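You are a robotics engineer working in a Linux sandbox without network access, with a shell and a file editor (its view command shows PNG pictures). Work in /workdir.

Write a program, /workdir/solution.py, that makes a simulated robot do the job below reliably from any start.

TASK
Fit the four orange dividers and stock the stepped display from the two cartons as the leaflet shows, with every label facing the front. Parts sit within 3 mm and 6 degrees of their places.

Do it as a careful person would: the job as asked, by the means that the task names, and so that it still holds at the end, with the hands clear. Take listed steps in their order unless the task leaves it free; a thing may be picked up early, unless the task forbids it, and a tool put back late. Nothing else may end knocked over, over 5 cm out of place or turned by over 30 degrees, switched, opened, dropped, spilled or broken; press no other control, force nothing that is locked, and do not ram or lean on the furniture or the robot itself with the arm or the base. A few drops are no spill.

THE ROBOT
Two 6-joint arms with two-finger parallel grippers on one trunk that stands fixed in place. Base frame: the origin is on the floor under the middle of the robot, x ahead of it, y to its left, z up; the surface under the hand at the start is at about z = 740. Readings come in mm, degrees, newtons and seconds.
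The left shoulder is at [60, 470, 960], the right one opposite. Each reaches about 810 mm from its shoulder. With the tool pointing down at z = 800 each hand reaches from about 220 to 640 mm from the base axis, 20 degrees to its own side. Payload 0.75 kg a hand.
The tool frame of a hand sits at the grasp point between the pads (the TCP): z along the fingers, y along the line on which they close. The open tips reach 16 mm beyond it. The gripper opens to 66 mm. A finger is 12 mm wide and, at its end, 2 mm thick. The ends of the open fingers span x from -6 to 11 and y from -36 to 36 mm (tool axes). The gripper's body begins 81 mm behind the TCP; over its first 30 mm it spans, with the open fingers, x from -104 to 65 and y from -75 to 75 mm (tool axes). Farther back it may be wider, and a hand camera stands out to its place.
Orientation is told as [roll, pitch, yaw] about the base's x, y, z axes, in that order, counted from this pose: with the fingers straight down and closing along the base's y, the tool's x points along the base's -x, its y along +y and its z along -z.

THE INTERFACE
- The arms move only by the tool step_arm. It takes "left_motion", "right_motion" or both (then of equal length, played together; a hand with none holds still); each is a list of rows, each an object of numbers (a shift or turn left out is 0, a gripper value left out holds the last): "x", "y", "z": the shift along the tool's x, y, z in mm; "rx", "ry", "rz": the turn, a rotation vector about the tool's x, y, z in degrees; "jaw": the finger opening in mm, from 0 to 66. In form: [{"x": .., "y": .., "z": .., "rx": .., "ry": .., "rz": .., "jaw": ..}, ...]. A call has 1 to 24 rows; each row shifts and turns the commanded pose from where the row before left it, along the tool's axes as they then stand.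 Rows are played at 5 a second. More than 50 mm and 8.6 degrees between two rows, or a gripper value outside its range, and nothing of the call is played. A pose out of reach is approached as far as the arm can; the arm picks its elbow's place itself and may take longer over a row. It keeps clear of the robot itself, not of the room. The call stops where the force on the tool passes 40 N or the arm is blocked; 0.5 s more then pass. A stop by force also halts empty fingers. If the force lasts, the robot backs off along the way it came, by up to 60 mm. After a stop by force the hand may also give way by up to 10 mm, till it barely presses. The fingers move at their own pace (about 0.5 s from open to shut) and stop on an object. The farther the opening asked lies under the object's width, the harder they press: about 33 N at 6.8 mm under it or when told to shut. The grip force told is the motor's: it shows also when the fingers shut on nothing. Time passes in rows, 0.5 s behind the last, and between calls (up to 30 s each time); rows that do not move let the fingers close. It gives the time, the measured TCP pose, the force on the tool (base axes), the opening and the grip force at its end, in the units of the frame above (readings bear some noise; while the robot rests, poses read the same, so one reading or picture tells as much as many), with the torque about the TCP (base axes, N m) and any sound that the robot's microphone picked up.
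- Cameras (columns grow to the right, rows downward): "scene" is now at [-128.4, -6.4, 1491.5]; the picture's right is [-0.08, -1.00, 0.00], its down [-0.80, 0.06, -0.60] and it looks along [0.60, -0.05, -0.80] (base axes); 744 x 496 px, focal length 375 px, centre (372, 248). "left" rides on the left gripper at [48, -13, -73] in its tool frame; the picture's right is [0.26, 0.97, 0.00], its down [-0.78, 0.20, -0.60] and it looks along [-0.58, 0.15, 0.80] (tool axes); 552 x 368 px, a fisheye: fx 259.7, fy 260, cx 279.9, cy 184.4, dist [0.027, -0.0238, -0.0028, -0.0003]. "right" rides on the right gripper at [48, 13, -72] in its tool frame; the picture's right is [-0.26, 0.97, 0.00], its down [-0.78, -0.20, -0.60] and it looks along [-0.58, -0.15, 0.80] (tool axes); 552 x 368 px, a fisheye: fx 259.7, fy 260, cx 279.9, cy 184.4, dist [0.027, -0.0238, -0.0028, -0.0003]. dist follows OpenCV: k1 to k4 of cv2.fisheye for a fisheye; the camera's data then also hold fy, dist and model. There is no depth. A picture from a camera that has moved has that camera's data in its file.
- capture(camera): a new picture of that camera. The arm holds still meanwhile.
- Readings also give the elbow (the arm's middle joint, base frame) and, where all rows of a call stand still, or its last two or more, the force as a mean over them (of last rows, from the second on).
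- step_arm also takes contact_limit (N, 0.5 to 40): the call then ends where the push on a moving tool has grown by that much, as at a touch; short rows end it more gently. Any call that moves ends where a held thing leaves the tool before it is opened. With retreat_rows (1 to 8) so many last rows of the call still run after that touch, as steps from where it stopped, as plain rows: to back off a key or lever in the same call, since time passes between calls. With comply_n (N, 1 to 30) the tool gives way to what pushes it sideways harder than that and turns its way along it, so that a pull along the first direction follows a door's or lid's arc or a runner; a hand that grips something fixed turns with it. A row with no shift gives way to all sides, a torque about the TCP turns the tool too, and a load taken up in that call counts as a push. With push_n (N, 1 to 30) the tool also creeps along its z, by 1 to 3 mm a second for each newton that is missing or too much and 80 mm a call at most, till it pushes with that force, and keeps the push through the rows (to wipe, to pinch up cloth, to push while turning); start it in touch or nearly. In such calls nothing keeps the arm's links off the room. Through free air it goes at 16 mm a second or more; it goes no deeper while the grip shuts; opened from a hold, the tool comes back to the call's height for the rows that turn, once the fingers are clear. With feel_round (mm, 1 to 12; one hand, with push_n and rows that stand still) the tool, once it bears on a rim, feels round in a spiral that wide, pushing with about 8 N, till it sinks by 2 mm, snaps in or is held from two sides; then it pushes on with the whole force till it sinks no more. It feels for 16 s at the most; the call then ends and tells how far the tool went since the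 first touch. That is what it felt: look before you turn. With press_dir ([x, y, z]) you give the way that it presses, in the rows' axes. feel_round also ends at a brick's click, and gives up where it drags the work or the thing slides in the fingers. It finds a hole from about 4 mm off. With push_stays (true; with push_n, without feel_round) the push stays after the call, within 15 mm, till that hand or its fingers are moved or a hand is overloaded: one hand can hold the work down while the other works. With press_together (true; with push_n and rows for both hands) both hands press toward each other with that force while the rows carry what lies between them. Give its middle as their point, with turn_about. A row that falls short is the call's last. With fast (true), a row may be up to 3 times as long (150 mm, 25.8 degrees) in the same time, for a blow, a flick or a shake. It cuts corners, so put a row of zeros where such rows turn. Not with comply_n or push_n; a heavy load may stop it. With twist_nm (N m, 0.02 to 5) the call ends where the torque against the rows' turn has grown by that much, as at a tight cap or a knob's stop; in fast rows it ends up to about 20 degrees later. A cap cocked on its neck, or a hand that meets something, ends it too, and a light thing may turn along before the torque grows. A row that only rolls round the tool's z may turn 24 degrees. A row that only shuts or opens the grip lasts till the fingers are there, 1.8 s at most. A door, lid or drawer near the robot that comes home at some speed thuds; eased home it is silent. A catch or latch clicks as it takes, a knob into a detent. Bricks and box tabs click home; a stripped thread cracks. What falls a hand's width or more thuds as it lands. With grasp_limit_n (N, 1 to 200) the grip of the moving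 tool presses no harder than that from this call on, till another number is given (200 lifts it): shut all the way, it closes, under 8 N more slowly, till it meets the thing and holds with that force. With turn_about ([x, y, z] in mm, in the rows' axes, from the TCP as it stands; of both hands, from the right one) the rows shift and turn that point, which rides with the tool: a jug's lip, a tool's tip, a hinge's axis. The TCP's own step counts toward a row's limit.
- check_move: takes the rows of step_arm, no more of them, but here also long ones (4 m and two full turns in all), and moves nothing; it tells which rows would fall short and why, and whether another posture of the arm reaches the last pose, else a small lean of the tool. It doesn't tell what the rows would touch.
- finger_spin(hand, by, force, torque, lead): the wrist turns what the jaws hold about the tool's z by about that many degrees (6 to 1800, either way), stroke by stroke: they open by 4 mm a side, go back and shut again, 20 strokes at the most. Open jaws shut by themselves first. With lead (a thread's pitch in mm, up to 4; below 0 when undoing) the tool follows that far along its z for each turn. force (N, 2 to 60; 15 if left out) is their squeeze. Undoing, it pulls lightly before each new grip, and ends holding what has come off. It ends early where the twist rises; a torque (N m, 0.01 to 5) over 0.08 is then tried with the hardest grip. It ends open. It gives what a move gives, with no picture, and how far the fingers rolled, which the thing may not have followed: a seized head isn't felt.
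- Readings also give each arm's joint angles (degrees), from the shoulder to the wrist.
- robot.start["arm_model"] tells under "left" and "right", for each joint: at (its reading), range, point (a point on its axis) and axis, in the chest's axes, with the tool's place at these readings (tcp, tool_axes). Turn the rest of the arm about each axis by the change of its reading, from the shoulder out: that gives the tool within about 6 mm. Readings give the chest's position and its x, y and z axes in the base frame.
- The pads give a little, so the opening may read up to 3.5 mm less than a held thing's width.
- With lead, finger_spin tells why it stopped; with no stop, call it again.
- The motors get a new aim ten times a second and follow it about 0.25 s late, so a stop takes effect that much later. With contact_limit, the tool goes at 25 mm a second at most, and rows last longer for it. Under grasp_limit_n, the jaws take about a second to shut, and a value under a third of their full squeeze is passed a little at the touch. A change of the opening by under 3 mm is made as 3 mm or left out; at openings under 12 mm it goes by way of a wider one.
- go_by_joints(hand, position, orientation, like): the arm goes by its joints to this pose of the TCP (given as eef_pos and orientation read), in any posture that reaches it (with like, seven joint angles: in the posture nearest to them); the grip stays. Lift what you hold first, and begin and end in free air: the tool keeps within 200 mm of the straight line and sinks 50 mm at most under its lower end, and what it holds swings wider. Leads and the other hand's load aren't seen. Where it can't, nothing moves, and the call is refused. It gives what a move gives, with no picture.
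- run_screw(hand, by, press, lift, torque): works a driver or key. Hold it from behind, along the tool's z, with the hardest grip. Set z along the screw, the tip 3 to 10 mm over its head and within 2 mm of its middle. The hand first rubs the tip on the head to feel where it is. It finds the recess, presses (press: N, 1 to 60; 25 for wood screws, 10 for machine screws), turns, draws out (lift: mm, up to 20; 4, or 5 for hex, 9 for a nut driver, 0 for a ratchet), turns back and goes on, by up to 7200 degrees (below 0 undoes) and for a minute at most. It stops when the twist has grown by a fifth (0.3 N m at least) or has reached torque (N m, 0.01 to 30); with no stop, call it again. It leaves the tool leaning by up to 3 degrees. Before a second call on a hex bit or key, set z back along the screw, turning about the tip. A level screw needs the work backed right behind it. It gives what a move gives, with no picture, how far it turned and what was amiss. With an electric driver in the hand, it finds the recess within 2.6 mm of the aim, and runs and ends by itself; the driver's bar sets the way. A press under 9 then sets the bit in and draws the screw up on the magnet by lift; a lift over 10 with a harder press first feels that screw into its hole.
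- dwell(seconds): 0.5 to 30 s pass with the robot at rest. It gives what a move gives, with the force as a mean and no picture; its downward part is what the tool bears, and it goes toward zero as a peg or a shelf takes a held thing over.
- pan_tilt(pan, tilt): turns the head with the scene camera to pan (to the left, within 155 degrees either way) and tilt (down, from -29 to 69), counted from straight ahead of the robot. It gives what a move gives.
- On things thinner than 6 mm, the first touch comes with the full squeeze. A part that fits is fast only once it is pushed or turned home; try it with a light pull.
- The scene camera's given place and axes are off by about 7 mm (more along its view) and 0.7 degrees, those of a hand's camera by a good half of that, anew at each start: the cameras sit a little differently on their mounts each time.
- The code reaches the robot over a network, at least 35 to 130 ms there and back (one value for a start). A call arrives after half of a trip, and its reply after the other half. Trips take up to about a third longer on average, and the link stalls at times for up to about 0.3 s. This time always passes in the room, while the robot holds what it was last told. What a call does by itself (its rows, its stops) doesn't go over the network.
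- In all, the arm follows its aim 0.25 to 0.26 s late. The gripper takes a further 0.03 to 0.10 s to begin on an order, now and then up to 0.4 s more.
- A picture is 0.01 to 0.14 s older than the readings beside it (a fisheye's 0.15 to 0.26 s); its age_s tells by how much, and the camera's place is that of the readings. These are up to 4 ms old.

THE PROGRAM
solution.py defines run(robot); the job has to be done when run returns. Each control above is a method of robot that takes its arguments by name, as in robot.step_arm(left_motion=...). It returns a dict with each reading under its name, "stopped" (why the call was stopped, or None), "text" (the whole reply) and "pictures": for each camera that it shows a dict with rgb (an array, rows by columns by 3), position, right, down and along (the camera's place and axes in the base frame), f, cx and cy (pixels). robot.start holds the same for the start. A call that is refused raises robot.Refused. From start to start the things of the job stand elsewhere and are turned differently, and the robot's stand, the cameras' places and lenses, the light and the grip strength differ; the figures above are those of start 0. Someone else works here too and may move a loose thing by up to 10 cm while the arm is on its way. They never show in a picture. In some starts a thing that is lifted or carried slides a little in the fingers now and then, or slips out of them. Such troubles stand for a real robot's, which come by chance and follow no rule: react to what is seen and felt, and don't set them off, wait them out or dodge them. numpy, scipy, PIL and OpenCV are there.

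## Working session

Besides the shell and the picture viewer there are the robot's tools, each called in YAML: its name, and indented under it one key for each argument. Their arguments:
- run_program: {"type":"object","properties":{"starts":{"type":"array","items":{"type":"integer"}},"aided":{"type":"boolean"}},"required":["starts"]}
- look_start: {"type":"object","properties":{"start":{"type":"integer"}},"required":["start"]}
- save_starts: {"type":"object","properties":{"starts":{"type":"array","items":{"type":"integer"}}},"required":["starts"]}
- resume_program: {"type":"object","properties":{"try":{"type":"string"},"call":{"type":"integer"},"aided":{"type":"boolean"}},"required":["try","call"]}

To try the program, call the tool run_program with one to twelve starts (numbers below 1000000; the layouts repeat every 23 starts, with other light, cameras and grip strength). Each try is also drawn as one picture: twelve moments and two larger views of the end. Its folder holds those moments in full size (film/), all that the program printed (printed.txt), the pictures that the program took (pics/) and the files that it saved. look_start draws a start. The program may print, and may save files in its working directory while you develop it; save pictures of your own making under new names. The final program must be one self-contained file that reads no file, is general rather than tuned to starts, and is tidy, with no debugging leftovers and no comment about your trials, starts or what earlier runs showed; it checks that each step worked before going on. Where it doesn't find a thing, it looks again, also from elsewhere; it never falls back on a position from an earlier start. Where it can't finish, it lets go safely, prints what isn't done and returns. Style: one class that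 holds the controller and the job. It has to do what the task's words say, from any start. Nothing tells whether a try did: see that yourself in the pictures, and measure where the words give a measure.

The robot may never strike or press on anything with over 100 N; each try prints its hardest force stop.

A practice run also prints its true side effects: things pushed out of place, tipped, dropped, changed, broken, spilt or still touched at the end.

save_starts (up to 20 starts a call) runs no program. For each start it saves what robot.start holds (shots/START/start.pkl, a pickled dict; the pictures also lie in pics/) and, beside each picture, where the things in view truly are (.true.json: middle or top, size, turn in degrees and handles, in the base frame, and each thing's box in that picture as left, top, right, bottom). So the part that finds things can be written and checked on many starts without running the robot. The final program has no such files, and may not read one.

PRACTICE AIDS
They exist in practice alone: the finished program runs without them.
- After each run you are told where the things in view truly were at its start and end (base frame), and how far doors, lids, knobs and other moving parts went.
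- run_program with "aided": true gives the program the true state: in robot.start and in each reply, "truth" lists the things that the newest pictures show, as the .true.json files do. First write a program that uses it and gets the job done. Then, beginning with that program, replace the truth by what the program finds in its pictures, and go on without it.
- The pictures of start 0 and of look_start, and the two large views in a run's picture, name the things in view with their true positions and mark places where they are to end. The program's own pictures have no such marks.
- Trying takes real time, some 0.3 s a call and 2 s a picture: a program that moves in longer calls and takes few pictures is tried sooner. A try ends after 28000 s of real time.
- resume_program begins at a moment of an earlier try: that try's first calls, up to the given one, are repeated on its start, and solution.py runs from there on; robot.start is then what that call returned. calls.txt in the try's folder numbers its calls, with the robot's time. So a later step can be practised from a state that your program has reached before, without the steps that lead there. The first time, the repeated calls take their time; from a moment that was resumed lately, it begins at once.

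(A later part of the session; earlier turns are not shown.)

```bash
cd /workdir/w; cat p3_see.py p4_fit.py
```

```text
# ------------------------------------------------------------------ pictures


def make_view(picture, frame=None):
    """A picture with its lens and the pose of its camera."""
    if frame is None:
        axes = np.array([picture['right'], picture['down'], picture['along']]).T
        frame = pose(picture['position'], Rotation.from_matrix(axes).as_matrix())
    image = np.asarray(picture['rgb'], np.float32)
    view = Record(image=image, light=(image / 255) ** GAMMA, pose=frame, guess=frame, dist=picture.get('dist'), blockers=[],
                  focal=np.array([picture['f'], picture.get('fy', picture['f'])]),
                  centre=np.array([picture['cx'], picture['cy']]), free=np.zeros(image.shape[:2], np.uint8))
    view.free[3:-3, 3:-3] = 1
    view.grey = np.log(cv2.GaussianBlur(image.mean(2), (0, 0), 0.6) + 15)
    if view.dist is not None:
        rows, columns = np.indices(view.free.shape)
        view.free[np.hypot(columns - view.centre[0], rows - view.centre[1]) > LENS_RADIUS] = 0
    return view


def bend(view, angle):
    return 1 + sum(k * angle ** (2 * n + 2) for n, k in enumerate(view.dist))


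def project(view, points):
    local = (points - view.pose[:3, 3]) @ view.pose[:3, :3]
    if view.dist is None:
        return local[..., :2] / np.maximum(local[..., 2:], 1) * view.focal + view.centre
    off = norm(local[..., :2]) + 1e-9
    angle = np.minimum(np.arctan2(off, local[..., 2]), 1.45)
    return local[..., :2] * (angle * bend(view, angle) / off)[..., None] * view.focal + view.centre


def rays_of(view, pixels):
    flat = (pixels - view.centre) / view.focal
    if view.dist is not None:
        angle = off = norm(flat) + 1e-9
        for _ in range(5):
            angle = np.minimum(off / bend(view, angle), 1.45)
        flat = flat * (np.tan(angle) / off)[..., None]
    return unit(np.concatenate([flat, np.ones_like(flat[..., :1])], -1)) @ view.pose[:3, :3].T


def lookup(image, pixels, method=cv2.INTER_LINEAR):
    """The image's values at any array of pixels; zero outside of it."""
    flat = np.asarray(pixels, np.float32).reshape(-1, 2)
    padded = np.resize(flat, (len(flat) // 1024 + 1, 1024, 2))
    values = cv2.remap(image, padded, None, method).reshape(-1, *image.shape[2:])
    return values[:len(flat)].reshape(*pixels.shape[:-1], *image.shape[2:])


def is_free(view, pixels):
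    return lookup(view.free, pixels, cv2.INTER_NEAREST) > 0


def pixel_rates(view, points, pivot):
    """How the points' pixels move with each of the six numbers of a nudge: (points, 2, 6)."""
    base = project(view, points)
    shift = np.stack([project(view, points + 0.05 * axis) - base for axis in (X, Y, Z)], -1) / 0.05
    return np.concatenate([shift, np.radians(np.cross((points - pivot)[:, None], shift))], -1)


def outline(view, thing, others):
    """The samples of the thing's edges that should show as a change of colour or, at a crease, of shade."""
    form, eye = thing.shape, view.pose[:3, 3]
    facing = np.einsum('nsk,nk->ns', form.sides, carry(inverse(thing.pose), eye) - form.edge) > 0
    crease = facing.all(1) & (form.sides.prod(1).sum(1) < 0.3) & form.shaded
    index = np.flatnonzero((facing[:, 0] != facing[:, 1]) | crease)
    index = index[is_free(view, project(view, carry(thing.pose, form.edge[index])))]
    if not len(index):
        return Record(index=index)

    def moved(by):
        return project(view, carry(thing.pose, form.edge[index] + by))

    pixels = moved(0)
    along = (moved(0.1 * form.along[index]) - pixels) * 10
    normals = unit(along[:, ::-1] * [-1, 1])
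    normals *= np.sign(((moved(0.1 * form.sides[index].sum(1)) - pixels) * normals).sum(1))[:, None]
    probes = pixels + np.array([-2, -0.3, 0.3, 2])[:, None, None] * normals
    _, which, solid, colour = cast(eye, rays_of(view, probes.reshape(-1, 2)), [thing] + others)
    which, solid, colour = which.reshape(4, -1), solid.reshape(4, -1), colour.reshape(4, -1, 3)
    distinct = (norm(colour[2] - colour[1]) > 0.15) | (form.shaded & (which[2] != 0)) | (crease[index] & (solid[2] == solid[1]))
    keep = ((which[1] == 0) & (solid[1] == form.owner[index]) & distinct
            & (norm(colour[0] - colour[1]) < 0.15) & (norm(colour[3] - colour[2]) < 0.15))
    return Record(index=index[keep], normals=normals[keep], inside=colour[1, keep], outside=colour[2, keep],
                  length=np.minimum(norm(along[keep]), 6), shaded=form.shaded)


def find_edges(view, pixels, marks, reach):
    """Looks along the marks' normals for their change of colour: offsets in pixels, and which were found."""
    steps = np.arange(-reach - 1.5, reach + 1.6, 0.5)
    sideways = np.array([-1.2, 0, 1.2])[:, None, None, None] * (marks.normals[:, ::-1] * [-1, 1])[:, None]
    probes = pixels[:, None] + steps[:, None] * marks.normals[:, None] + sideways
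    profile = lookup(view.light, probes, cv2.INTER_CUBIC).mean(0)
    rise = (profile[:, 4:] + 2 * profile[:, 3:-1] - 2 * profile[:, 1:-3] - profile[:, :-4]) / 4
    change = marks.outside ** GAMMA - marks.inside ** GAMMA
    expected = norm(change) / norm(marks.outside ** GAMMA + marks.inside ** GAMMA)
    slope = np.einsum('nsc,nc->ns', rise, unit(change))
    if marks.shaded:
        trust = np.minimum(expected, 0.6)[:, None]
        slope, expected = trust * slope + (1 - trust) * norm(rise), expected / 2
    steps, light = steps[3:-3], norm(profile[:, 3:-3]) + 0.01
    peaks = (slope[:, 1:-1] >= slope[:, :-2]) & (slope[:, 1:-1] >= slope[:, 2:])
    best = (peaks * slope[:, 1:-1] / light ** 0.6 * np.exp(-0.5 * (steps / reach) ** 2)).argmax(1)
    rows = np.arange(len(best))
    before, peak, after = (slope[rows, best + k] for k in range(3))
    offsets = steps[best] + np.clip(0.25 * (before - after) / (before - 2 * peak + after - 1e-12), -0.5, 0.5)
    return offsets, peaks[rows, best] & (peak / light[rows, best] > np.maximum(0.045, 0.13 * expected))


def spread(*spans):
    """Every combination of the given values, one in each row."""
    return np.stack(np.meshgrid(*spans, indexing='ij'), -1).reshape(-1, len(spans))


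def edge_scores(view, thing, others, options, blur):
    """How well the thing's outline meets the picture's edges at each of many poses near its own."""
    marks = outline(view, thing, others)
    if not len(marks.index):
        return np.zeros(len(options))
    few = slice(None, None, len(marks.index) // 250 + 1)
    pixels = project(view, thing.shape.edge[marks.index[few]] @ options[:, :3, :3].transpose(0, 2, 1) + options[:, None, :3, 3])
    image = np.log(cv2.GaussianBlur(view.image, (0, 0), blur) + 12)
    step, other = (lookup(image, pixels + blur * way) - lookup(image, pixels - blur * way)
                   for way in (marks.normals[few], marks.normals[few, ::-1] * [-1, 1]))
    change = np.log((marks.outside + 0.06) / (marks.inside + 0.06))[few]
    agreement = np.tanh(4 * np.einsum('mnc,nc->mn', step, change) / (norm(change) ** 2 + 0.3))
    if marks.shaded:
        trust = np.minimum(norm(change) / 2, 0.6)
        agreement = trust * agreement + (1 - trust) * (np.tanh(4 * norm(step)) - np.tanh(4 * norm(other)))
    return agreement * is_free(view, pixels) @ marks.length[few] / marks.length[few].sum()


def depth_map(view, things):
    """The distance to the nearest of the things at or beside every fourth pixel."""
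    height, width = view.free.shape
    pixels = spread(np.arange(0, height + 3, 4), np.arange(0, width + 3, 4))[:, ::-1]
    depth = cast(view.pose[:3, 3], rays_of(view, pixels), things)[0].reshape((height + 6) // 4, -1)
    return cv2.erode(np.minimum(depth, 1e4).astype(np.float32), np.ones((3, 3)))


def label_in_view(view, frame, label, depth):
    """The label's points, their pixels and how well each is seen."""
    points = carry(frame, label.points)
    pixels, sight = project(view, points), view.pose[:3, 3] - points
    facing = (label.normals @ frame[:3, :3].T * unit(sight)).sum(-1)
    clear = is_free(view, pixels) & (lookup(depth, pixels / 4, cv2.INTER_NEAREST) > norm(sight) - 3)
    return points, pixels, (np.clip((facing - 0.2) / 0.25, 0, 1) * clear).astype(np.float32)


def band(layers, weight, blur):
    """The layers without their grain and without their shading."""
    stack = np.dstack([layers * weight[..., None], weight + 1e-4]).astype(np.float32)
    fine, broad = (cv2.GaussianBlur(stack, (0, 0), sigma) for sigma in (blur, 3.5 + blur))
    return fine[..., :-1] / fine[..., -1:] - broad[..., :-1] / broad[..., -1:]


# ------------------------------------------------------------------ fitting poses to pictures


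def firmness(*spreads):
    """The information matrix of a nudge whose six numbers have these standard deviations."""
    return np.diag(1 / np.square(spreads))


def edge_evidence(view, thing, marks, reach):
    """Normal equations for a nudge of the thing that brings its edges onto those in the picture."""
    points = carry(thing.pose, (thing.shape.edge + thing.shape.trim)[marks.index])
    offsets, found = find_edges(view, project(view, points), marks, reach)
    rates = np.einsum('nk,nkj->nj', marks.normals, pixel_rates(view, points, thing.pose[:3, 3]))
    scale = max(0.45, reach / 4)
    weights = found / (1 + (offsets / scale) ** 2) ** 2 * marks.length / 25 / scale ** 2
    agreement = found / (1 + (offsets / max(scale, marks.shaded)) ** 2) ** 2
    return rates.T @ (rates * weights[:, None]), rates.T @ (weights * offsets), agreement @ marks.length, marks.length.sum()


def likeness(ink, seen, weight):
    """The correlation of a label with what is seen of it, and the ratio of their strengths."""
    ink_power, seen_power = (weight * ink ** 2).sum() + 1e-6, (weight * seen ** 2).sum() + 1e-6
    return (weight * ink * seen).sum() / np.sqrt(ink_power * seen_power), np.sqrt(seen_power / ink_power), ink_power


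def label_score(view, frame, form, depth, blur=1.3):
    """How surely the labels show at this pose: correlation, less for a scrap of a label."""
    best = 0
    for label in form.labels:
        _, pixels, weight = label_in_view(view, frame, label, depth)
        if weight.sum() > 150:
            ink, seen = np.moveaxis(band(np.dstack([label.ink, lookup(view.grey, pixels)]), weight, blur), -1, 0)
            correlation, _, power = likeness(ink, seen, weight)
            best = max(best, correlation * power / (power + 1))
    return best


def label_evidence(view, thing, depth, reach):
    """Normal equations for a nudge of the thing that brings its labels onto those in the picture."""
    matrix, vector, blur = np.zeros((6, 6)), np.zeros(6), max(0.8, reach / 4)
    for label in thing.shape.labels:
        points, pixels, weight = label_in_view(view, thing.pose, label, depth)
        if weight.sum() < 150:
            continue
        slope = np.dstack([lookup(view.grey, pixels + step) - lookup(view.grey, pixels - step) for step in np.eye(2) / 2])
        rates = pixel_rates(view, points.reshape(-1, 3), thing.pose[:3, 3]).reshape(*slope.shape, 6)
        layers = np.dstack([label.ink, lookup(view.grey, pixels), np.einsum('hwk,hwkj->hwj', slope, rates)])
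        layers, weight = band(layers, weight, blur).reshape(-1, 8), weight.ravel()
        correlation, gain, _ = likeness(layers[:, 0], layers[:, 1], weight)
        if correlation > 0.35:
            misses, rates = gain * layers[:, 0] - layers[:, 1], layers[:, 2:]
            noise = np.average(misses ** 2, weights=weight)
            weight = weight / (1 + misses ** 2 / (9 * noise)) / (noise * 250 * blur ** 2)
            matrix += rates.T @ (rates * weight[:, None])
            vector += rates.T @ (weight * misses)
    return matrix, vector


def as_camera_nudge(view, thing):
    """The nudge of the thing that looks the same as a nudge of the camera: 6x6."""
    out = -np.eye(6)
    out[:3, 3:] = np.radians(np.cross(np.eye(3), view.pose[:3, 3] - thing.pose[:3, 3])).T
    return out


def around(thing, view, scenery):
    return [other for other in scenery + view.blockers if other is not thing]


def fit(views, shown, loose, scenery, reaches, labels=True):
    """Moves the cameras and the loose things until the shown things match the pictures.

    Each of them is tied to its .guess by its .firm. The shown things get a .match from 0 to 1.
    """
    movers = views + loose
    pairs = [Record(view=view, thing=thing) for thing in shown for view in views]
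    for pair in pairs:
        pair.others = around(pair.thing, pair.view, scenery)
        pair.depth = depth_map(pair.view, pair.others) if labels and pair.thing.shape.labels else None
    for turn, reach in enumerate(reaches):
        matrix, vector = np.zeros((6 * len(movers),) * 2), np.zeros(6 * len(movers))
        for thing in shown:
            thing.agreed = thing.seen = 0
        for pair in pairs:
            view, thing = pair.view, pair.thing
            if turn == 0 or reach != reaches[turn - 1] or thing.shape.shaded:
                pair.marks = outline(view, thing, pair.others)
            if not len(pair.marks.index):
                continue
            normal, right, agreed, seen = edge_evidence(view, thing, pair.marks, reach)
            thing.agreed, thing.seen = thing.agreed + agreed, thing.seen + seen
            if pair.depth is not None:
                more = label_evidence(view, thing, pair.depth, reach)
                normal, right = normal + more[0], right + more[1]
            link = np.hstack([as_camera_nudge(view, thing) * (mover is view) + np.eye(6) * (mover is thing)
                              for mover in movers])
            matrix += link.T @ normal @ link
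            vector += link.T @ right
        spans = [slice(6 * place, 6 * place + 6) for place in range(len(movers))]
        for mover, span in zip(movers, spans):
            mover.evidence = matrix[span, span].copy()
            matrix[span, span] += mover.firm
            vector[span] += mover.firm @ difference(mover.pose, mover.guess)
        doubt = np.linalg.inv(matrix)
        for mover, span in zip(movers, spans):
            mover.pose, mover.doubt = nudged(mover.pose, doubt[span] @ vector), doubt[span, span]
    for thing in shown:
        thing.match = thing.agreed / (thing.seen + 20)


def steady(view):
    """A copy of the view whose camera a fit leaves where it is."""
    return Record(**{**vars(view), 'guess': view.pose, 'firm': 1e6 * np.eye(6)})


def turned(frame, angle):
    return frame @ pose(turn=Z * angle)


def peaks(scores, places, apart, count):
    """The indices of the best scores whose places lie apart."""
    scores, chosen = scores.copy(), []
    while len(chosen) < count and np.isfinite(scores.max()):
        chosen.append(scores.argmax())
        scores[norm(places - places[chosen[-1]]) < apart] = -np.inf
    return chosen


def locate(view, thing, scenery, span, rise, any_heading):
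    """The best fit of a standing thing within span of its place and about rise of its height, as a new record."""
    form, others = thing.shape, around(thing, view, scenery)
    depth, camera = depth_map(view, others) if form.labels else None, steady(view)
    scenery = [other for other in scenery if other is not thing]
    shifts = spread(*[np.linspace(-span, span, 2 * round(span / 1.8) + 1)] * 2, (-rise, 0, rise))
    oval = form in (TALC, GLUE)
    options, scores = [], []
    for turn in (0,) if not any_heading else (0, 180) if form is BOX else range(0, 180, 20) if oval else (0,):
        trial = Record(shape=form, pose=turned(thing.pose, turn))
        options += [shifted(trial.pose, shift) for shift in shifts]
        scores += list(edge_scores(view, trial, others, np.array(options[-len(shifts):]), 2.5))
    places = np.c_[np.array(options)[:, :2, 3], 6 * np.array(options)[:, :2, 0]]
    starts = [options[index] for index in peaks(np.array(scores), places, 4, 5)]
    trials = []
    for start in starts[:1] + [thing.pose] + starts[1:]:
        trial = Record(shape=form, pose=start, guess=pose(thing.pose[:3, 3], start[:3, :3]),
                       firm=firmness(span / 3, span / 3, rise, *((3, 1.5) if form is DIVIDER else (0.2, 0.2)), 8))
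        fit([camera], [trial], [trial], scenery, (5, 4, 3, 3), labels=False)
        if form.labels and form is not BOX:
            turns = np.arange(-12, 13, 3)
            turns = turns if not any_heading else np.r_[turns, turns + 180] if oval else range(0, 360, 4)
            score, turn = max((label_score(view, turned(trial.pose, turn), form, depth, 1.8), turn) for turn in turns)
            if score > 0.4:
                trial.pose, trial.guess = turned(trial.pose, turn), turned(trial.guess, turn)
        fit([camera], [trial], [trial], scenery, (4, 3, 3, 2, 2))
        trial.label = label_score(view, trial.pose, form, depth)
        trials.append(trial)
        if trial.match > 0.65 and trial.label > 0.7:
            break
    return max(trials, key=lambda trial: trial.match + trial.label)


def fit_held(view, form, start, grip, scenery, spreads, reaches):
    """The fit of a held thing whose shift and turn about the grip have these spreads: ahead, across the fingers, up."""
    across = view.tool[:3, 1]
    ahead = unit(np.cross(across, start[:3, 2]))
    about_grip = np.eye(6)
    about_grip[:3, 3:] = np.radians(np.cross(np.eye(3), grip - start[:3, 3])).T
    link = np.kron(np.eye(2), [ahead, across, np.cross(ahead, across)]) @ about_grip
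    trial = Record(shape=form, pose=start, guess=start, firm=link.T @ firmness(*spreads) @ link)
    fit([steady(view)], [trial], [trial], scenery, reaches)
    return trial


def portrait(view, thing, scenery):
    """A copy of the thing's shape with the very outline and looks that it has in this picture."""
    form, eye, others = Record(**vars(thing.shape)), view.pose[:3, 3], around(thing, view, scenery)
    marks = outline(view, thing, others)
    if len(marks.index):
        points = carry(thing.pose, form.edge[marks.index])
        offsets, found = find_edges(view, project(view, points), marks, 5)
        rates = np.einsum('nk,nkj->nj', marks.normals, pixel_rates(view, points, eye)[..., :3]) @ thing.pose[:3, :3]
        near = found * np.exp(-norm(form.edge[:, None] - form.edge[marks.index]) ** 2 / 30)
        form.trim = near @ (rates * (offsets / norm(rates) ** 2)[:, None]) / (near.sum(1, keepdims=True) + 0.05)
    height, width = view.free.shape
    pixels = spread(np.arange(0, height, 2.0), np.arange(0, width, 2.0))[:, ::-1]
    rays = rays_of(view, pixels)
    depth, which = cast(eye, rays, [thing] + others)[:2]
    inside = cv2.erode(np.uint8((which == 0) & is_free(view, pixels)).reshape(height // 2, -1), np.ones((7, 7)))
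    left, top, wide, high = cv2.boundingRect(inside)
    if inside.sum() > 900:
        layers = np.c_[carry(inverse(thing.pose), eye + rays * np.minimum(depth, 400)[:, None]),
                       -rays @ thing.pose[:3, :3] * inside.reshape(-1, 1), lookup(view.grey, pixels)]
        layers = layers.reshape(*inside.shape, 7)[top:top + high, left:left + wide]
        form.labels = [Record(points=layers[..., :3], normals=layers[..., 3:6], ink=layers[..., 6])]
    return form


def locate_held(view, thing, scenery):
    """The best fit of a held thing's portrait, as a new record; it is sought widely unless it sits as it did."""
    form, grip, across = thing.portrait, carry(view.tool, thing.grasp.contact), view.tool[:3, 1]
    others = scenery + view.blockers
    depth = depth_map(view, others)

    def settled(start, spreads, reaches):
        trial = fit_held(view, form, start, grip, scenery, spreads, reaches)
        trial.label = label_score(view, trial.pose, form, depth)
        trial.score = trial.match + trial.label
        return trial

    thin = thing.shape is DIVIDER
    trials = [settled(thing.pose, (0.5, 0.4, 0.7, 1, 0.5, 1) if thin else (1.5, 0.5, 1.5, 1.5, 2.5, 1.2), (5, 4, 3, 2, 2))]
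    if thing.shape is BOX:
        squaring = np.degrees(np.cross(thing.pose[:3, 0], across)) * np.sign(thing.pose[:3, 0] @ across)
        trials += [settled(nudged(thing.pose, np.r_[0, 0, 0, share * squaring], grip), (1.5, 2, 2, 4, 2.5, 2), (7, 5, 4, 3, 2, 2))
                   for share in (0.3, 0.8)]
    if max(trial.label for trial in trials) < 0.8:
        shifts = spread(range(-6, 7, 3), range(-18, 4, 3)) @ [unit(np.cross(across, Z)), Z]
        options, scores = [], []
        for swing in range(-40, 101, 5) if thin else range(-20, 21, 4):
            swung = Record(shape=form, pose=nudged(thing.pose, np.r_[0, 0, 0, swing * across], grip))
            options += [shifted(swung.pose, shift) for shift in shifts]
            scores += list(edge_scores(view, swung, others, np.array(options[-len(shifts):]), 4))
        options = np.array(options)
        for index in peaks(np.array(scores), (options[:, :3] @ [[30, -30], [0, 0], [0, 0], [1, 1]]).reshape(-1, 6), 8, 4):
            trials.append(settled(options[index], (2, 0.5, 2, 1, 3, 1), (9, 9, 6, 6, 4, 3, 2, 2)))
    trials[0].score += 0.15 if thin else 0.05
    return max(trials, key=lambda trial: trial.score)


def likely_displays(view, options):
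    """Of many poses of the display, three apart whose teal strips lie best on teal in the picture."""
    red, green, blue = np.moveaxis(cv2.GaussianBlur(view.image, (0, 0), 0.7) + 6, -1, 0)
    teal = np.clip((np.log(np.minimum(green, 1.1 * blue) / red) - 0.1) / 0.3, 0, 1) * view.free
    teal = cv2.GaussianBlur(teal, (0, 0), 1 if view.dist is None else 3)
    ys = np.r_[np.linspace(-205, 205, 24), -235, -222, 222, 235]
    points = np.array([(x, y, z) for x, z in ((0, 6), (0, 18), (88.6, 52), (176.9, 84), (176.9, 112)) for y in ys])
    pixels = project(view, points @ options[:, :3, :3].transpose(0, 2, 1) + options[:, None, :3, 3])
    scores = lookup(teal, pixels) @ np.where(np.abs(points[:, 1]) < 214, 1, -1)
    return options[peaks(scores, pixels.reshape(len(options), -1) / np.sqrt(len(points)), 8, 3)]
```

```bash
cd /workdir/w; cat p4_survey.py p5_arm.py; cat rec.py e9.py res.py fin.py
```

```text
# ------------------------------------------------------------------ finding things by their colours

# For each colour the logs of red over green, blue over green and green, less the table's; then their spreads.
TINTS = {WOOD: (0, 0, 0, 0.03, 0.04, 0.16), CARD: (0.07, -0.07, -0.45, 0.04, 0.05, 0.2),
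         PALE: (-0.12, 0.18, 0.2, 0.04, 0.05, 0.22), WHITE: (-0.12, 0.18, 0.15, 0.04, 0.05, 0.3),
         BLACK: (-0.09, 0.2, -1.35, 0.1, 0.16, 0.3), SAGE: (-0.25, -0.08, 0, 0.04, 0.05, 0.2),
         BLUE: (-0.52, 0.4, -0.05, 0.15, 0.07, 0.3), MINT: (-0.15, -0.02, 0.1, 0.04, 0.06, 0.3),
         ORANGE: (0.6, -0.27, -0.7, 0.12, 0.12, 0.3), PLUM: (-0.05, 0.15, -0.5, 0.1, 0.15, 0.4)}


def patches(form, count=1200):
    """Points spread evenly over a shape's surface, each with its normal (as long as its area) and its tint."""
    hulls = [ConvexHull(corners) for corners, _ in form.parts]
    triangles = np.vstack([hull.points[hull.simplices] for hull in hulls])
    normals = np.vstack([hull.equations[:, :3] for hull in hulls])
    tints = np.repeat([list(TINTS).index(colour) for _, colour in form.parts], [hull.nsimplex for hull in hulls])
    sides = triangles[:, 1:] - triangles[:, :1]
    areas = np.cumsum(norm(np.cross(sides[:, 0], sides[:, 1])) / 2)
    draws = np.arange(count)[:, None] * [0.8191725, 0.6710436, 0.5497005] % 1
    face = np.searchsorted(areas, draws[:, 0] * areas[-1])
    shares = np.where(draws[:, 1:].sum(1, keepdims=True) > 1, 1 - draws[:, 1:], draws[:, 1:])
    points = triangles[face, 0] + np.einsum('ns,nsk->nk', shares, sides[face])
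    bare = gaps(points + normals[face] / 2, [Record(shape=form, pose=pose())]) > 0
    return Record(points=points[bare], normals=normals[face[bare]] * areas[-1] / count, tints=tints[face[bare]])


class Canvas:
    """A view, and how well the things put into it so far explain each of its pixels."""

    def __init__(self, view, scenery):
        self.view, self.eye = view, view.pose[:3, 3]
        self.rays = rays_of(view, spread(*map(np.arange, view.free.shape))[:, ::-1])
        depth, _, _, colour = cast(self.eye, self.rays, scenery + view.blockers)
        red, green, blue = np.log(cv2.GaussianBlur(view.image, (0, 0), 0.6) + 10).reshape(-1, 3).T
        looks, on_table = np.c_[red - green, blue - green, green], (colour == WOOD).all(1)
        looks -= np.median(looks[on_table & (view.free.ravel() > 0)], 0)
        self.agreement = np.array([1 / (1 + (norm((looks - tint[:3]) / tint[3:]) ** 2 / 6) ** 2) for tint in TINTS.values()])
        self.ground = np.where(view.free.ravel(), depth, 0), self.explained(colour, np.arange(len(depth)))
        self.layers = {}
        self.paint()

    def explained(self, colours, pixels):
        out = np.full(len(pixels), 0.8)
        for colour, agreement in zip(TINTS, self.agreement):
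            alike = (colours == colour).all(1)
            out[alike] = agreement[pixels[alike]]
        return out

    def paint(self):
        self.depth, self.current = (layer.copy() for layer in self.ground)
        for pixels, depth, explained in self.layers.values():
            front = depth < self.depth[pixels]
            self.depth[pixels[front]], self.current[pixels[front]] = depth[front], explained[front]

    def add(self, thing):
        middle = carry(thing.pose, thing.shape.middle) - self.eye
        pixels = np.flatnonzero(self.rays @ middle > np.sqrt(max(middle @ middle - thing.shape.radius ** 2, 0)))
        depth, _, _, colour = cast(self.eye, self.rays[pixels], [thing])
        self.layers[thing] = pixels, depth, self.explained(colour, pixels)
        self.paint()

    def remove(self, thing):
        if self.layers.pop(thing, None):
            self.paint()

    def gains(self, surface, options, count):
        """By how many square millimetres a thing at each of the poses would explain the picture better."""
        points, normals, tints = surface.points[:count], surface.normals[:count], surface.tints[:count]
        eyes = np.einsum('mi,mij->mj', self.eye - options[:, :3, 3], options[:, :3, :3])
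        distance = norm(eyes[:, None] - points)
        areas = np.maximum(eyes @ normals.T - (points * normals).sum(1), 0) / distance
        pixels = project(self.view, points @ options[:, :3, :3].transpose(0, 2, 1) + options[:, None, :3, 3])
        height, width = self.view.free.shape
        index = np.clip(pixels.round().astype(int), 0, (width - 1, height - 1)) @ (1, width)
        gain = (self.agreement[tints, index] - self.current[index]) * (distance < self.depth[index] + 3)
        return (gain * areas).sum(1) * len(surface.points) / len(points)


def stood(form, places, floors):
    """Poses of a thing that stands at each x, y and heading on what is there; a divider stands in a slot."""
    sky, table = np.array([500, 0, 1e5]), floors[0].pose[2, 3]
    rays = unit(np.c_[places[:, :2], np.full(len(places), table)] - sky)
    heights = np.maximum(sky[2] + rays[:, 2] * cast(sky, rays, [] if form in (CARTON, REST) else floors)[0], table)
    out = np.tile(np.eye(4), (len(places), 1, 1))
    out[:, :3, :3] = Rotation.from_rotvec(places[:, 2:] * Z, degrees=True).as_matrix()
    out[:, :3, 3] = np.c_[places[:, :2], np.maximum(heights - SLOT_DEPTH, table + 7) if form is DIVIDER else heights]
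    return out


def best_stand(canvases, form, scenery, near=None):
    """The thing that explains the pictures best by its colours and its edges, anywhere on the table or near a pose."""
    surface, round_one, pitch = patches(form), form in ROUND, max(6, form.radius / 10)
    floors = [other for other in scenery if other.shape in (DISPLAY, CARTON) or getattr(other, 'home', False)]

    def gains(options):
        return sum(canvas.gains(surface, options, 900000 // len(options)) for canvas in canvases)

    if near is None:
        places = spread(np.arange(230, 860, pitch), floors[0].pose[1, 3] + np.arange(-660, 660, pitch), [0])
        places = places[np.argsort(-gains(stood(form, places, floors)))[:300]]
        places = (places[:, None] + spread([0], [0], [0] if round_one else range(-90, 90, 15))).reshape(-1, 3)
        starts = places[peaks(gains(stood(form, places, floors)), places * [1, 1, pitch / 12], 3 * pitch, 5)]
    else:
        starts = [(*near[:2, 3], heading(near) + turn) for turn in (range(0, 180, 45) if form in (TALC, GLUE) else [0])]
    trials = []
    for place in starts:
        for step in (8, 5, 3, 1.5):
            places = place + step * spread((0, -1, 1), (0, -1, 1), [0] if round_one else (0, -1, 1))
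            place = places[gains(stood(form, places, floors)).argmax()]
        start = stood(form, place[None], floors)[0]
        trial = Record(shape=form, pose=start, guess=start, firm=firmness(3, 3, 0.01, 0.01, 0.01, 0.01 if round_one else 5))
        fit([steady(canvas.view) for canvas in canvases], [trial], [trial], scenery, (3, 2), labels=False)
        trial.gain, trial.known, trial.home = gains(trial.pose[None])[0], False, False
        trials.append(trial)
    return max(trials, key=lambda trial: trial.gain * (0.5 + trial.match * form.shaded))


def find_things(views, forms, scenery):
    """One thing for each of the forms: sought twice in the first view, then fitted to all of them.

    A thing that explains little is sought anew in all the views.
    """
    canvases, found = [Canvas(view, scenery) for view in views], [None] * len(forms)
    for used, anywhere in ((canvases[:1], True), (canvases[:1], True), (canvases, False)):
        for index, form in enumerate(forms):
            old, found[index] = found[index], None
            others = scenery + [*filter(None, found)]
            for canvas in canvases:
                canvas.remove(old)
            found[index] = best_stand(used, form, others, None if anywhere else old.pose)
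            if len(used) > 1 and found[index].gain < 0.06 * form.radius ** 2 * len(used):
                found[index] = best_stand(used, form, others)
            for canvas in canvases:
                canvas.add(found[index])
    return found


# ------------------------------------------------------------------ the arms

SIDES = {'left': 1, 'right': -1}
LINKS = ((0, 0, 0), (0, 0, 0), (60, 0, 300), (0, 0, 200), (0, 0, 100), (0, 0, 70), (0, 0, 129.8))
AXES = np.array([Z, Y, Y, Z, Y, Z, Z])
UPPER_ARM, FOREARM, HAND = np.hypot(60, 300), 300.0, 199.8
CRANK = np.degrees(np.arctan2(60, 300))
# Weight (N) and its centre for the link behind each joint.
WEIGHTS = np.array([0, 9.8, 7.4, 0, 1.2, 5.9])
CENTRES = np.array([(0, 0, 0, 1), (20, 0, 200, 1), (0, 0, 130, 1), (0, 0, 0, 1), (0, 0, 50, 1), (-15, 0, 30, 1)])
COMMAND_RANGE = ((-170, -90, 14, -170, 7, -172), (170, 69.9, 160, 170, 124, 172))


def shoulder(hand):
    return np.array([60.0, 470 * SIDES[hand], 960])


def chain(hand, joints):
    """The frames behind the six joints, and last that of the tool."""
    frames = [pose(shoulder(hand))]
    for link, axis, angle in zip(LINKS, AXES, [*joints, 0]):
        frames.append(frames[-1] @ pose(link, axis * angle))
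    return np.array(frames[1:])


def loads(frames, carried=0.0):
    """The torque (N m) that the weight of the arm and of what it carries puts on each joint."""
    centres = np.einsum('jab,jb->ja', frames[:6, :3], CENTRES)
    levers = (np.triu(WEIGHTS * np.ones((6, 1)))[..., None] * (centres - frames[:6, None, :3, 3])).sum(1)
    levers += carried * (frames[6, :3, 3] - frames[:6, :3, 3])
    axes = np.einsum('jab,jb->ja', frames[:6, :3, :3], AXES[:6])
    return (levers[:, 0] * axes[:, 1] - levers[:, 1] * axes[:, 0]) / 1000


def wrist_of(tool):
    return tool[..., :3, 3] - HAND * tool[..., :3, 2]


def joints_for(hand, tool):
    """Joint angles for one tool pose or many; the arm is straight where it can't reach."""
    x, y, z = np.moveaxis(wrist_of(tool) - shoulder(hand), -1, 0)
    waist = np.arctan2(y, x)
    elbow = np.arccos(np.clip((x * x + y * y + z * z - UPPER_ARM ** 2 - FOREARM ** 2) / (2 * UPPER_ARM * FOREARM), -1, 1))
    upper = np.arctan2(np.hypot(x, y), z) - np.arctan2(FOREARM * np.sin(elbow), UPPER_ARM + FOREARM * np.cos(elbow))
    out = np.stack([np.cos(waist), np.sin(waist), 0 * waist], -1)
    along = out * np.sin(upper + elbow)[..., None] + Z * np.cos(upper + elbow)[..., None]
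    across = np.cross(Z, out)
    m = np.stack([np.cross(across, along), across, along], -2) @ tool[..., :3, :3]
    angles = [waist, upper, elbow, np.arctan2(m[..., 1, 2], m[..., 0, 2]),
              np.arccos(np.clip(m[..., 2, 2], -1, 1)), np.arctan2(m[..., 2, 1], -m[..., 2, 0])]
    return np.degrees(np.stack(angles, -1)) + [0, -CRANK, CRANK, 0, 0, 0]


def tool_pose(place, azimuth, pitch, roll=0.0):
    """Fingers down, leant forward by pitch and sideways by roll, then turned to the azimuth."""
    return pose(place, Z * azimuth) @ pose(turn=X * roll) @ pose(turn=Y * (180 - pitch))


def pulled_in(hand, tool):
    """The tool pose moved level toward the shoulder as far as the arm's reach asks."""
    arm = wrist_of(tool) - shoulder(hand)
    room = np.sqrt(max(590 ** 2 - arm[2] ** 2, 1)) - max(0, -0.2 * arm[2])
    return shifted(tool, -unit(arm * [1, 1, 0]) * max(0, norm(arm[:2]) - room))


def raised(hand, tool, height):
    """The tool pose higher up, and nearer to the shoulder where the arm would else have to stretch."""
    arm = wrist_of(tool) - shoulder(hand)
    room = np.sqrt(max(max(norm(arm), 590) ** 2 - (arm[2] + height) ** 2, 1))
    return shifted(tool, Z * height - unit(arm * [1, 1, 0]) * max(0, norm(arm[:2]) - room))


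def strain(joints):
    """A cost that grows toward the joints' limits, the straight elbow and the straight wrist."""
    room = np.minimum(joints - [-120, -50, 21, -135, 13, -160], [120, 69.3, 150, 135, 120, 160] - joints)
    return np.where(room.min(-1) > 0, np.exp(-np.abs(room) / [5, 4, 8, 25, 10, 15]).sum(-1), np.inf)


# The joints stick: at rest each lies within a band about its aim, set off and widened by its load.
def sag(torques):
    return np.array([0, -0.8, -0.5, 0, -0.2, 0]) + torques * [0, 0.18, 0.18, 0.6, 1.0, 0]


def drag(torques):
    return np.array([0.13, 0.2, 0.4, 0.25, 0.15, 0.25]) + np.abs(torques) * [0, 0.095, 0, 0.3, 0.4, 0]


def skin(xs, ys, zs, spacing=13):
    """Points on the faces of a block."""
    points = block(*(np.linspace(low, high, int((high - low) / spacing) + 2) for low, high in (xs, ys, zs)))
    return points[(np.isin(points[:, 0], xs)) | np.isin(points[:, 1], ys) | np.isin(points[:, 2], zs)]


HAND_SKIN = np.vstack([skin((-20, 23), (-75, 75), (-103, -80), 10), skin((23, 65), (-24, 24), (-92, -68), 10),
                       skin((-104, -30), (-25, 25), (-138, -100)), skin((-38, 38), (-38, 38), (-220, -103), 20)])
ARM_SKIN = skin((-35, 35), (-35, 35), (60, 300), 35)
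FINGER_SKIN = FINGERS[1].edge[::3]


def arm_points(frames, jaw):
    finger = FINGER_SKIN + Y * jaw / 2
    return np.vstack([carry(frames[-1], np.vstack([finger, finger * [1, -1, 1], HAND_SKIN])), carry(frames[2], ARM_SKIN)])


def cheapest_way(costs):
    """The nodes from the first to the second along the cheapest edges; None if there is no way."""
    total, before = dijkstra(np.where(np.isfinite(costs), costs, 0), indices=0, return_predecessors=True)
    way = [1]
    while np.isfinite(total[1]) and way[-1]:
        way.append(before[way[-1]])
    return way[::-1] if np.isfinite(total[1]) else None


import pickle, time, io, glob, os, traceback
np.set_printoptions(suppress=True, precision=2, linewidth=200)
SHAPES = {k: v for k, v in list(globals().items()) if isinstance(v, Record) and hasattr(v, 'planes')}
class Pk(pickle.Pickler):
    def persistent_id(s, o):
        if isinstance(o, Record):
            for k, v in SHAPES.items():
                if v is o: return k
            if hasattr(o, 'planes'): return 'F1' if o is FINGERS[1] else 'F-1' if o is FINGERS[-1] else 'none'
    def reducer_override(s, o):
        if type(o) is Record: return types_ns, (), vars(o)
        return NotImplemented
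from argparse import Namespace as types_ns
class Up(pickle.Unpickler):
    def persistent_load(s, k): return None if k == 'none' else FINGERS[int(k[1:])] if k in ('F1', 'F-1') else SHAPES[k]
    def find_class(s, m, n): return Record if n == 'Namespace' else super().find_class(m, n)
def dumps(o): f = io.BytesIO(); Pk(f).dump(o); return f.getvalue()
def loads_(b): return Up(io.BytesIO(b)).load()
class Rec:
    """records all calls"""
    def __init__(s, robot): s.r = robot; s.start = robot.start; s.Refused = robot.Refused; s.log = [('start', {}, robot.start)]; s.truth = robot.start.get('truth'); s.base = 0; s.seen = {}
    def __getattr__(s, name):
        def call(**k):
            rep = getattr(s.r, name)(**k); s.log.append((name, k, rep))
            if rep.get('truth'):
                s.truth = rep['truth']
                if k.get('camera') == 'scene': s.seen = dict(enumerate(s.truth))
            return rep
        return call
    @property
    def n(s): return len(s.log) - 1 + s.base
NAMES = {'shelf divider': DIVIDER, 'divider rest': REST, 'shallow carton': CARTON, 'baby talc bottle': TALC, 'body spray can': CAN, 'blue gel bottle': GEL,
         'mint toothpaste box': BOX, 'cotton swab tub': TUB, 'school glue bottle': GLUE}
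def from_truth(tr):
    return [Record(shape=NAMES[t['name']], pose=pose((*t['centre'][:2], t['foot_top_z'][0]), (0, 0, t['yaw'] + 90)), known=False, tilt=t['tilt'], centre=t['centre']) for t in tr if t['name'] in NAMES]
def vs_truth(r, form, frame):
    c = [t for t in from_truth(r.truth or []) if t.shape is form]
    if not c: return ''
    mid = carry(frame, Z * form.high[2] / 2); t = min(c, key=lambda t: norm(t.centre - mid))
    return 'true-est %s yaw %.1f tilt %d z0 %d' % ((t.centre - mid).round(1), wrapped(heading(t.pose) - heading(frame), form.period), t.tilt, t.pose[2, 3])
_locate, _held = locate, locate_held
LAST = Record()
def locate(*a):
    f = _locate(*a)
    if getattr(LAST, 'view', None) is not a[0] or f.match > LAST.found.match: LAST.found = f
    LAST.view = a[0]; return f
def locate_held(*a): LAST.found = _held(*a); return LAST.found
class Dev(Stocker):
    looks, states = [], {}
    def state(s): return dumps({k: v for k, v in vars(s).items() if k != 'robot'})
    def mark(s): Dev.states[s.robot.n] = s.state()
    def trace(s, tag, *a):
        if tag == 'leg':
            l = a[0]; g = l.grasp.tool; T = l.target @ g
            a = (l.thing.shape.name, l.hand, 'pitch %.0f az %.0f' % (np.degrees(np.arccos(-g[2, 2])), heading(T @ pose(turn=Y * 180))), g[:3, 3], 'to', l.target[:3, 3].round(), l.last, round(l.cost, 1), 't', round(time.time() - T0))
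            print('#%d' % s.robot.n, end=' ')
        else: print('     ', end='')
        print(tag, *a)
    def keep(s, kind, hand, thing, args, before):
        Dev.looks.append(dict(kind=kind, hand=hand, index=s.things.index(thing), args=args, state=before, n=s.robot.n, after=thing.pose))
    def look(s, hand, thing, span, any_heading=False):
        b = s.state(); ok = super().look(hand, thing, span, any_heading); f = LAST.found; s.keep('look', hand, thing, (span, any_heading), b)
        home = [p for p in s.places if p.thing is thing]; off = difference(s.display.pose @ home[0].pose, thing.pose) if home else [99]
        print('   #%d look %s %s m %.2f l %.2f' % (s.robot.n, thing.shape.name, bool(ok), f.match, f.label), vs_truth(s.robot, thing.shape, f.pose), 'OFF %s' % off[[0, 1, 2, 5]].round(1) if norm(off[:3]) < 20 else '')
        return ok
    def watch_load(s, hand):
        thing = s.arms[hand].held; b = s.state(); old = thing.in_hand; standing = thing.portrait is None; out = super().watch_load(hand); s.keep('held', hand, thing, (standing,), b)
        print('   #%d held jaw %.1f %s moved %s lean %.1f' % (s.robot.n, s.arms[hand].jaw, 'first' if standing else 'm %.2f l %.2f' % (LAST.found.match, LAST.found.label), difference(old @ thing.grasp.tool @ pose(thing.grasp.contact), thing.in_hand @ thing.grasp.tool @ pose(thing.grasp.contact)).round(1), lean(thing.pose)), vs_truth(s.robot, thing.shape, thing.pose))
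        return out
    def fill(s, place): s.mark(); return super().fill(place)
    def survey(s, close=True):
        s.mark(); n = s.robot.n; super().survey(close); tr = from_truth(s.robot.seen.values()); out = []
        for f in s.things:
            c = [norm(t.pose[:2, 3] - f.pose[:2, 3]) for t in tr if t.shape is f.shape]
            if not f.home: out.append('%s %s' % (getattr(f.shape, 'name', 'box')[:4], '%.0f' % min(c) if c else f.pose[:3, 3].round()))
        print('#%d survey' % n, *out)
    def pick(s, *a): s.mark(); return super().pick(*a)
    def put(s, *a): s.mark(); return super().put(*a)
    def insert(s, *a): s.mark(); return super().insert(*a)
    def lean_in(s, *a): s.mark(); return super().lean_in(*a)
T0 = time.time(); SHOW = False
def session(robot, body, resume=None):
    r = Rec(robot); out = sys.stdout; sys.stdout = open('trace.txt', 'w', buffering=1)
    if resume:
        s = Dev.__new__(Dev); L = pickle.load(open(glob.glob('/workdir/runs/%s*/log.pkl' % resume[0])[0], 'rb')); vars(s).update(loads_(L['states'][resume[1]])); s.robot = r; r.base = resume[1]
    else: s = Dev(r)
    try: body(r, s)
    except Exception: traceback.print_exc(file=sys.stdout)
    finally:
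        s.mark(); print('calls', r.n, 'time', round(time.time() - T0)); sys.stdout = out; T = open('trace.txt').readlines()
        print(''.join(l for l in T if SHOW or l[0] not in ' #')[-2500 - 9000 * SHOW:], 'legs', sum(' leg ' in l for l in T))
        for _, _, rep in r.log:
            for p in (rep.get('pictures') or {}).values(): p['rgb'] = cv2.imencode('.png', np.asarray(p['rgb']))[1]
        pickle.dump(dict(log=r.log, base=r.base, looks=Dev.looks, states=Dev.states), open('log.pkl', 'wb'))
import sys
def body(r, s):
    if not s.places: s.run()
    else:
        s.work()
        for h in SIDES: s.let_go(h)
        print('open', [p.shape.name for p in s.open_places()])
    r.capture(camera='scene')
def run(robot): session(robot, body, RESUME)
RESUME = None
RESUME=('017_start22',72)
# fin.py RUNPREFIX : final errors against the true places (aided runs), and troubles
from dev import *
def origin(st):
    return np.array({2:(562.2,-50),3:(512.2,-100),20:(512.2,-100),4:(512.2,-50),12:(512.2,-50),11:(512.2,50),21:(512.2,50),18:(512.2,50),16:(512.2,100)}.get(st%23,(512.2,0)))
TRUE=[(DIVIDER,x,y,z) for x,z in((136.8,46),(48.8,12)) for y in SLOTS]+[(f,136.8,y,46) for f,y in((TALC,167.8),(TALC,79.5),(CAN,-10),(CAN,-85.1),(GEL,-171.4))]+[(BOX,48.8,123.6,12),(BOX,48.8,123.6,45)]+[(f,48.8,y,12) for f,y in((TUB,-10),(TUB,-85.1),(GLUE,-171.4))]
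def judge(tr,st):
    out=[]; worst=0
    for form,x,y,z in TRUE:
        c=[t for t in tr if names().get(t['name']) is form]; goal=np.r_[origin(st)+(x,y),740+z+form.high[2]/2]
        if not c: out.append(form.name[:3]+' ?'); continue
        t=min(c,key=lambda t:norm(t['centre']-goal)); e=t['centre']-goal; a=wrapped(t['yaw']+90,180 if form in(CAN,DIVIDER) else 360)
        bad=norm(e[:2])>2.6 or abs(e[2])>3.5 or abs(a)>4.5 or t['tilt']>4
        out.append('%s%s %.0f,%.0f/%.0f%s'%('!!'*int(bad),form.name[:3],e[0],e[1],a,' t%d'%t['tilt'] if t['tilt']>1 else '')); worst=max(worst,norm(e[:2]))
    return ' '.join(out).replace('-0','0')+' | worst %.1f'%worst
if __name__=='__main__':
  for d in sorted(glob.glob('../runs/%s*'%sys.argv[1])):
    st=int(d.split('start')[1]); L=pickle.load(open(d+'/log.pkl','rb')); tr=L['log'][-1][2].get('truth'); s=loads_(L['states'][max(L['states'])])
    print(st,s['display'].pose[:2,3].round(1),judge(tr,st) if tr else '')
```

```bash
cd /workdir; ls runs | tail -15; ls runs/023_start25 | head -20; cat runs/023_start25/printed.txt | tail -20; du -sh runs; df -h /workdir | tail -1
```

```text
022_start37
022_start41
022_start44
023_start25
023_start29
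023_start31
023_start33
023_start36
023_start38
023_start40
023_start42
024_start25
024_start48
024_start71
024_start94
calls.txt
film
film.png
log.pkl
pics
printed.txt
solution.py
trace.txt
Looking again: the divider does not stay in its place.
Looking again: the divider does not stay in its place.
Looking again: the divider does not stay in its place.
Looking again: the divider does not stay in its place.
Looking again: the divider does not stay in its place.
Not done: the divider at [136.8  31.6] in the display.
calls 1399 time 2954
 legs 31
4.2G	runs
/dev/vda        252G  6.4G   75G   8% /
```

```bash
cd /workdir; grep -n "toothpaste" runs/023_start25/trace.txt | head -60
```

```text
363:   #988 look toothpaste True m 0.74 l 0.95 true-est [-2.  -1.3  4.8] yaw 0.6 tilt 0 z0 744 
364:#988 leg toothpaste left pitch 24 az -150 [ 0.  0. 28.] to [280.   0. 737.] False 5.6 t 2282
365:   #991 look toothpaste True m 0.73 l 0.95 true-est [-0.9 -0.8  4.8] yaw 0.4 tilt 0 z0 744 
372:#1005 leg toothpaste left pitch 28 az -96 [-4.4  0.  36. ] to [611.  74. 748.] True 3.4 t 2311
373:   #1007 look toothpaste True m 0.76 l 0.96 true-est [2.4 0.1 3. ] yaw 0.3 tilt 0 z0 740 
388:   #1032 look toothpaste True m 0.83 l 0.95 true-est [-0.2 -1.2  4.2] yaw -0.3 tilt 0 z0 752 OFF [ 0.9  1.1 -0.6 -0.6]
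389:#1032 leg toothpaste left pitch 28 az -96 [-4.4  0.  36. ] to [611.  74. 748.] True 5.0 t 2353
390:   #1035 look toothpaste True m 0.75 l 0.95 true-est [-0.3 -0.5  4.4] yaw -0.4 tilt 0 z0 752 OFF [ 1.   0.4 -0.8 -0.6]
409:   #1059 look toothpaste True m 0.83 l 0.95 true-est [ 0.3 -0.5  4.2] yaw 0.2 tilt 0 z0 752 OFF [ 0.4  0.4 -0.6 -0.2]
410:   #1061 look toothpaste True m 0.67 l 0.96 true-est [-1.3 -1.5  4. ] yaw 0.4 tilt 0 z0 744 
411:#1061 leg toothpaste left pitch 24 az -150 [ 0.  0. 28.] to [280.   0. 737.] False 4.5 t 2396
412:   #1064 look toothpaste True m 0.75 l 0.95 true-est [ 0.2 -0.9  4. ] yaw 0.3 tilt 0 z0 744 
420:#1079 leg toothpaste left pitch 28 az -96 [-4.4  0.  36. ] to [611.  74. 782.] True 2.3 t 2424
421:   #1081 look toothpaste True m 0.79 l 0.96 true-est [3.1 0.3 3. ] yaw -0.2 tilt 0 z0 740 
451:   #1119 look toothpaste True m 0.82 l 0.95 true-est [ 0.1 -0.4  3.8] yaw 0.1 tilt 0 z0 785 OFF [ 1.7  1.2 -0.5 -0.1]
452:#1119 leg toothpaste left pitch 28 az -96 [-4.4  0.  36. ] to [611.  74. 782.] True 2.8 t 2483
453:   #1122 look toothpaste True m 0.81 l 0.95 true-est [0.1 0.2 4.1] yaw 0.1 tilt 0 z0 785 OFF [ 1.7  0.7 -0.8 -0. ]
466:   #1141 look toothpaste True m 0.86 l 0.95 true-est [ 0.1 -0.7  3.8] yaw -0.2 tilt 0 z0 785 OFF [ 2.6 -0.4 -0.5 -1.8]
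467:#1141 leg toothpaste left pitch 28 az -95 [-4.4  0.  36. ] to [610.  74. 782.] True 3.6 t 2517
468:   #1144 look toothpaste True m 0.80 l 0.95 true-est [ 0.2 -0.   4.2] yaw -0.2 tilt 0 z0 785 OFF [ 2.5 -1.1 -0.8 -1.7]
483:   #1165 look toothpaste True m 0.83 l 0.95 true-est [-0.1 -0.7  3.8] yaw -0.5 tilt 0 z0 785 OFF [ 2.8  0.6 -0.5 -0.5]
484:#1165 leg toothpaste left pitch 28 az -95 [-4.4  0.  36. ] to [609.  74. 782.] True 3.1 t 2556
485:   #1168 look toothpaste True m 0.77 l 0.95 true-est [-0.1  0.2  4.2] yaw -0.5 tilt 0 z0 785 OFF [ 2.9 -0.3 -0.9 -0.5]
493:   #1182 look toothpaste True m 0.83 l 0.95 true-est [-0.5 -1.   3.9] yaw -0.3 tilt 0 z0 785 OFF [ 2.2 -0.1 -0.5 -0.7]
494:#1182 leg toothpaste left pitch 28 az -95 [-4.4  0.  36. ] to [608.  74. 782.] True 2.9 t 2583
495:   #1185 look toothpaste True m 0.80 l 0.95 true-est [-0.5 -0.2  4.2] yaw -0.2 tilt 0 z0 785 OFF [ 2.3 -1.  -0.8 -0.7]
504:   #1200 look toothpaste True m 0.67 l 0.95 true-est [-0.7 -0.6  3.8] yaw 0.3 tilt 0 z0 785 OFF [-1.6 -0.5 -0.4  1.8]
615:   #1388 look toothpaste True m 0.72 l 0.95 true-est [-1.  -0.4  4.1] yaw 0.4 tilt 0 z0 785 OFF [-1.2 -0.7 -0.7  1.7]
```

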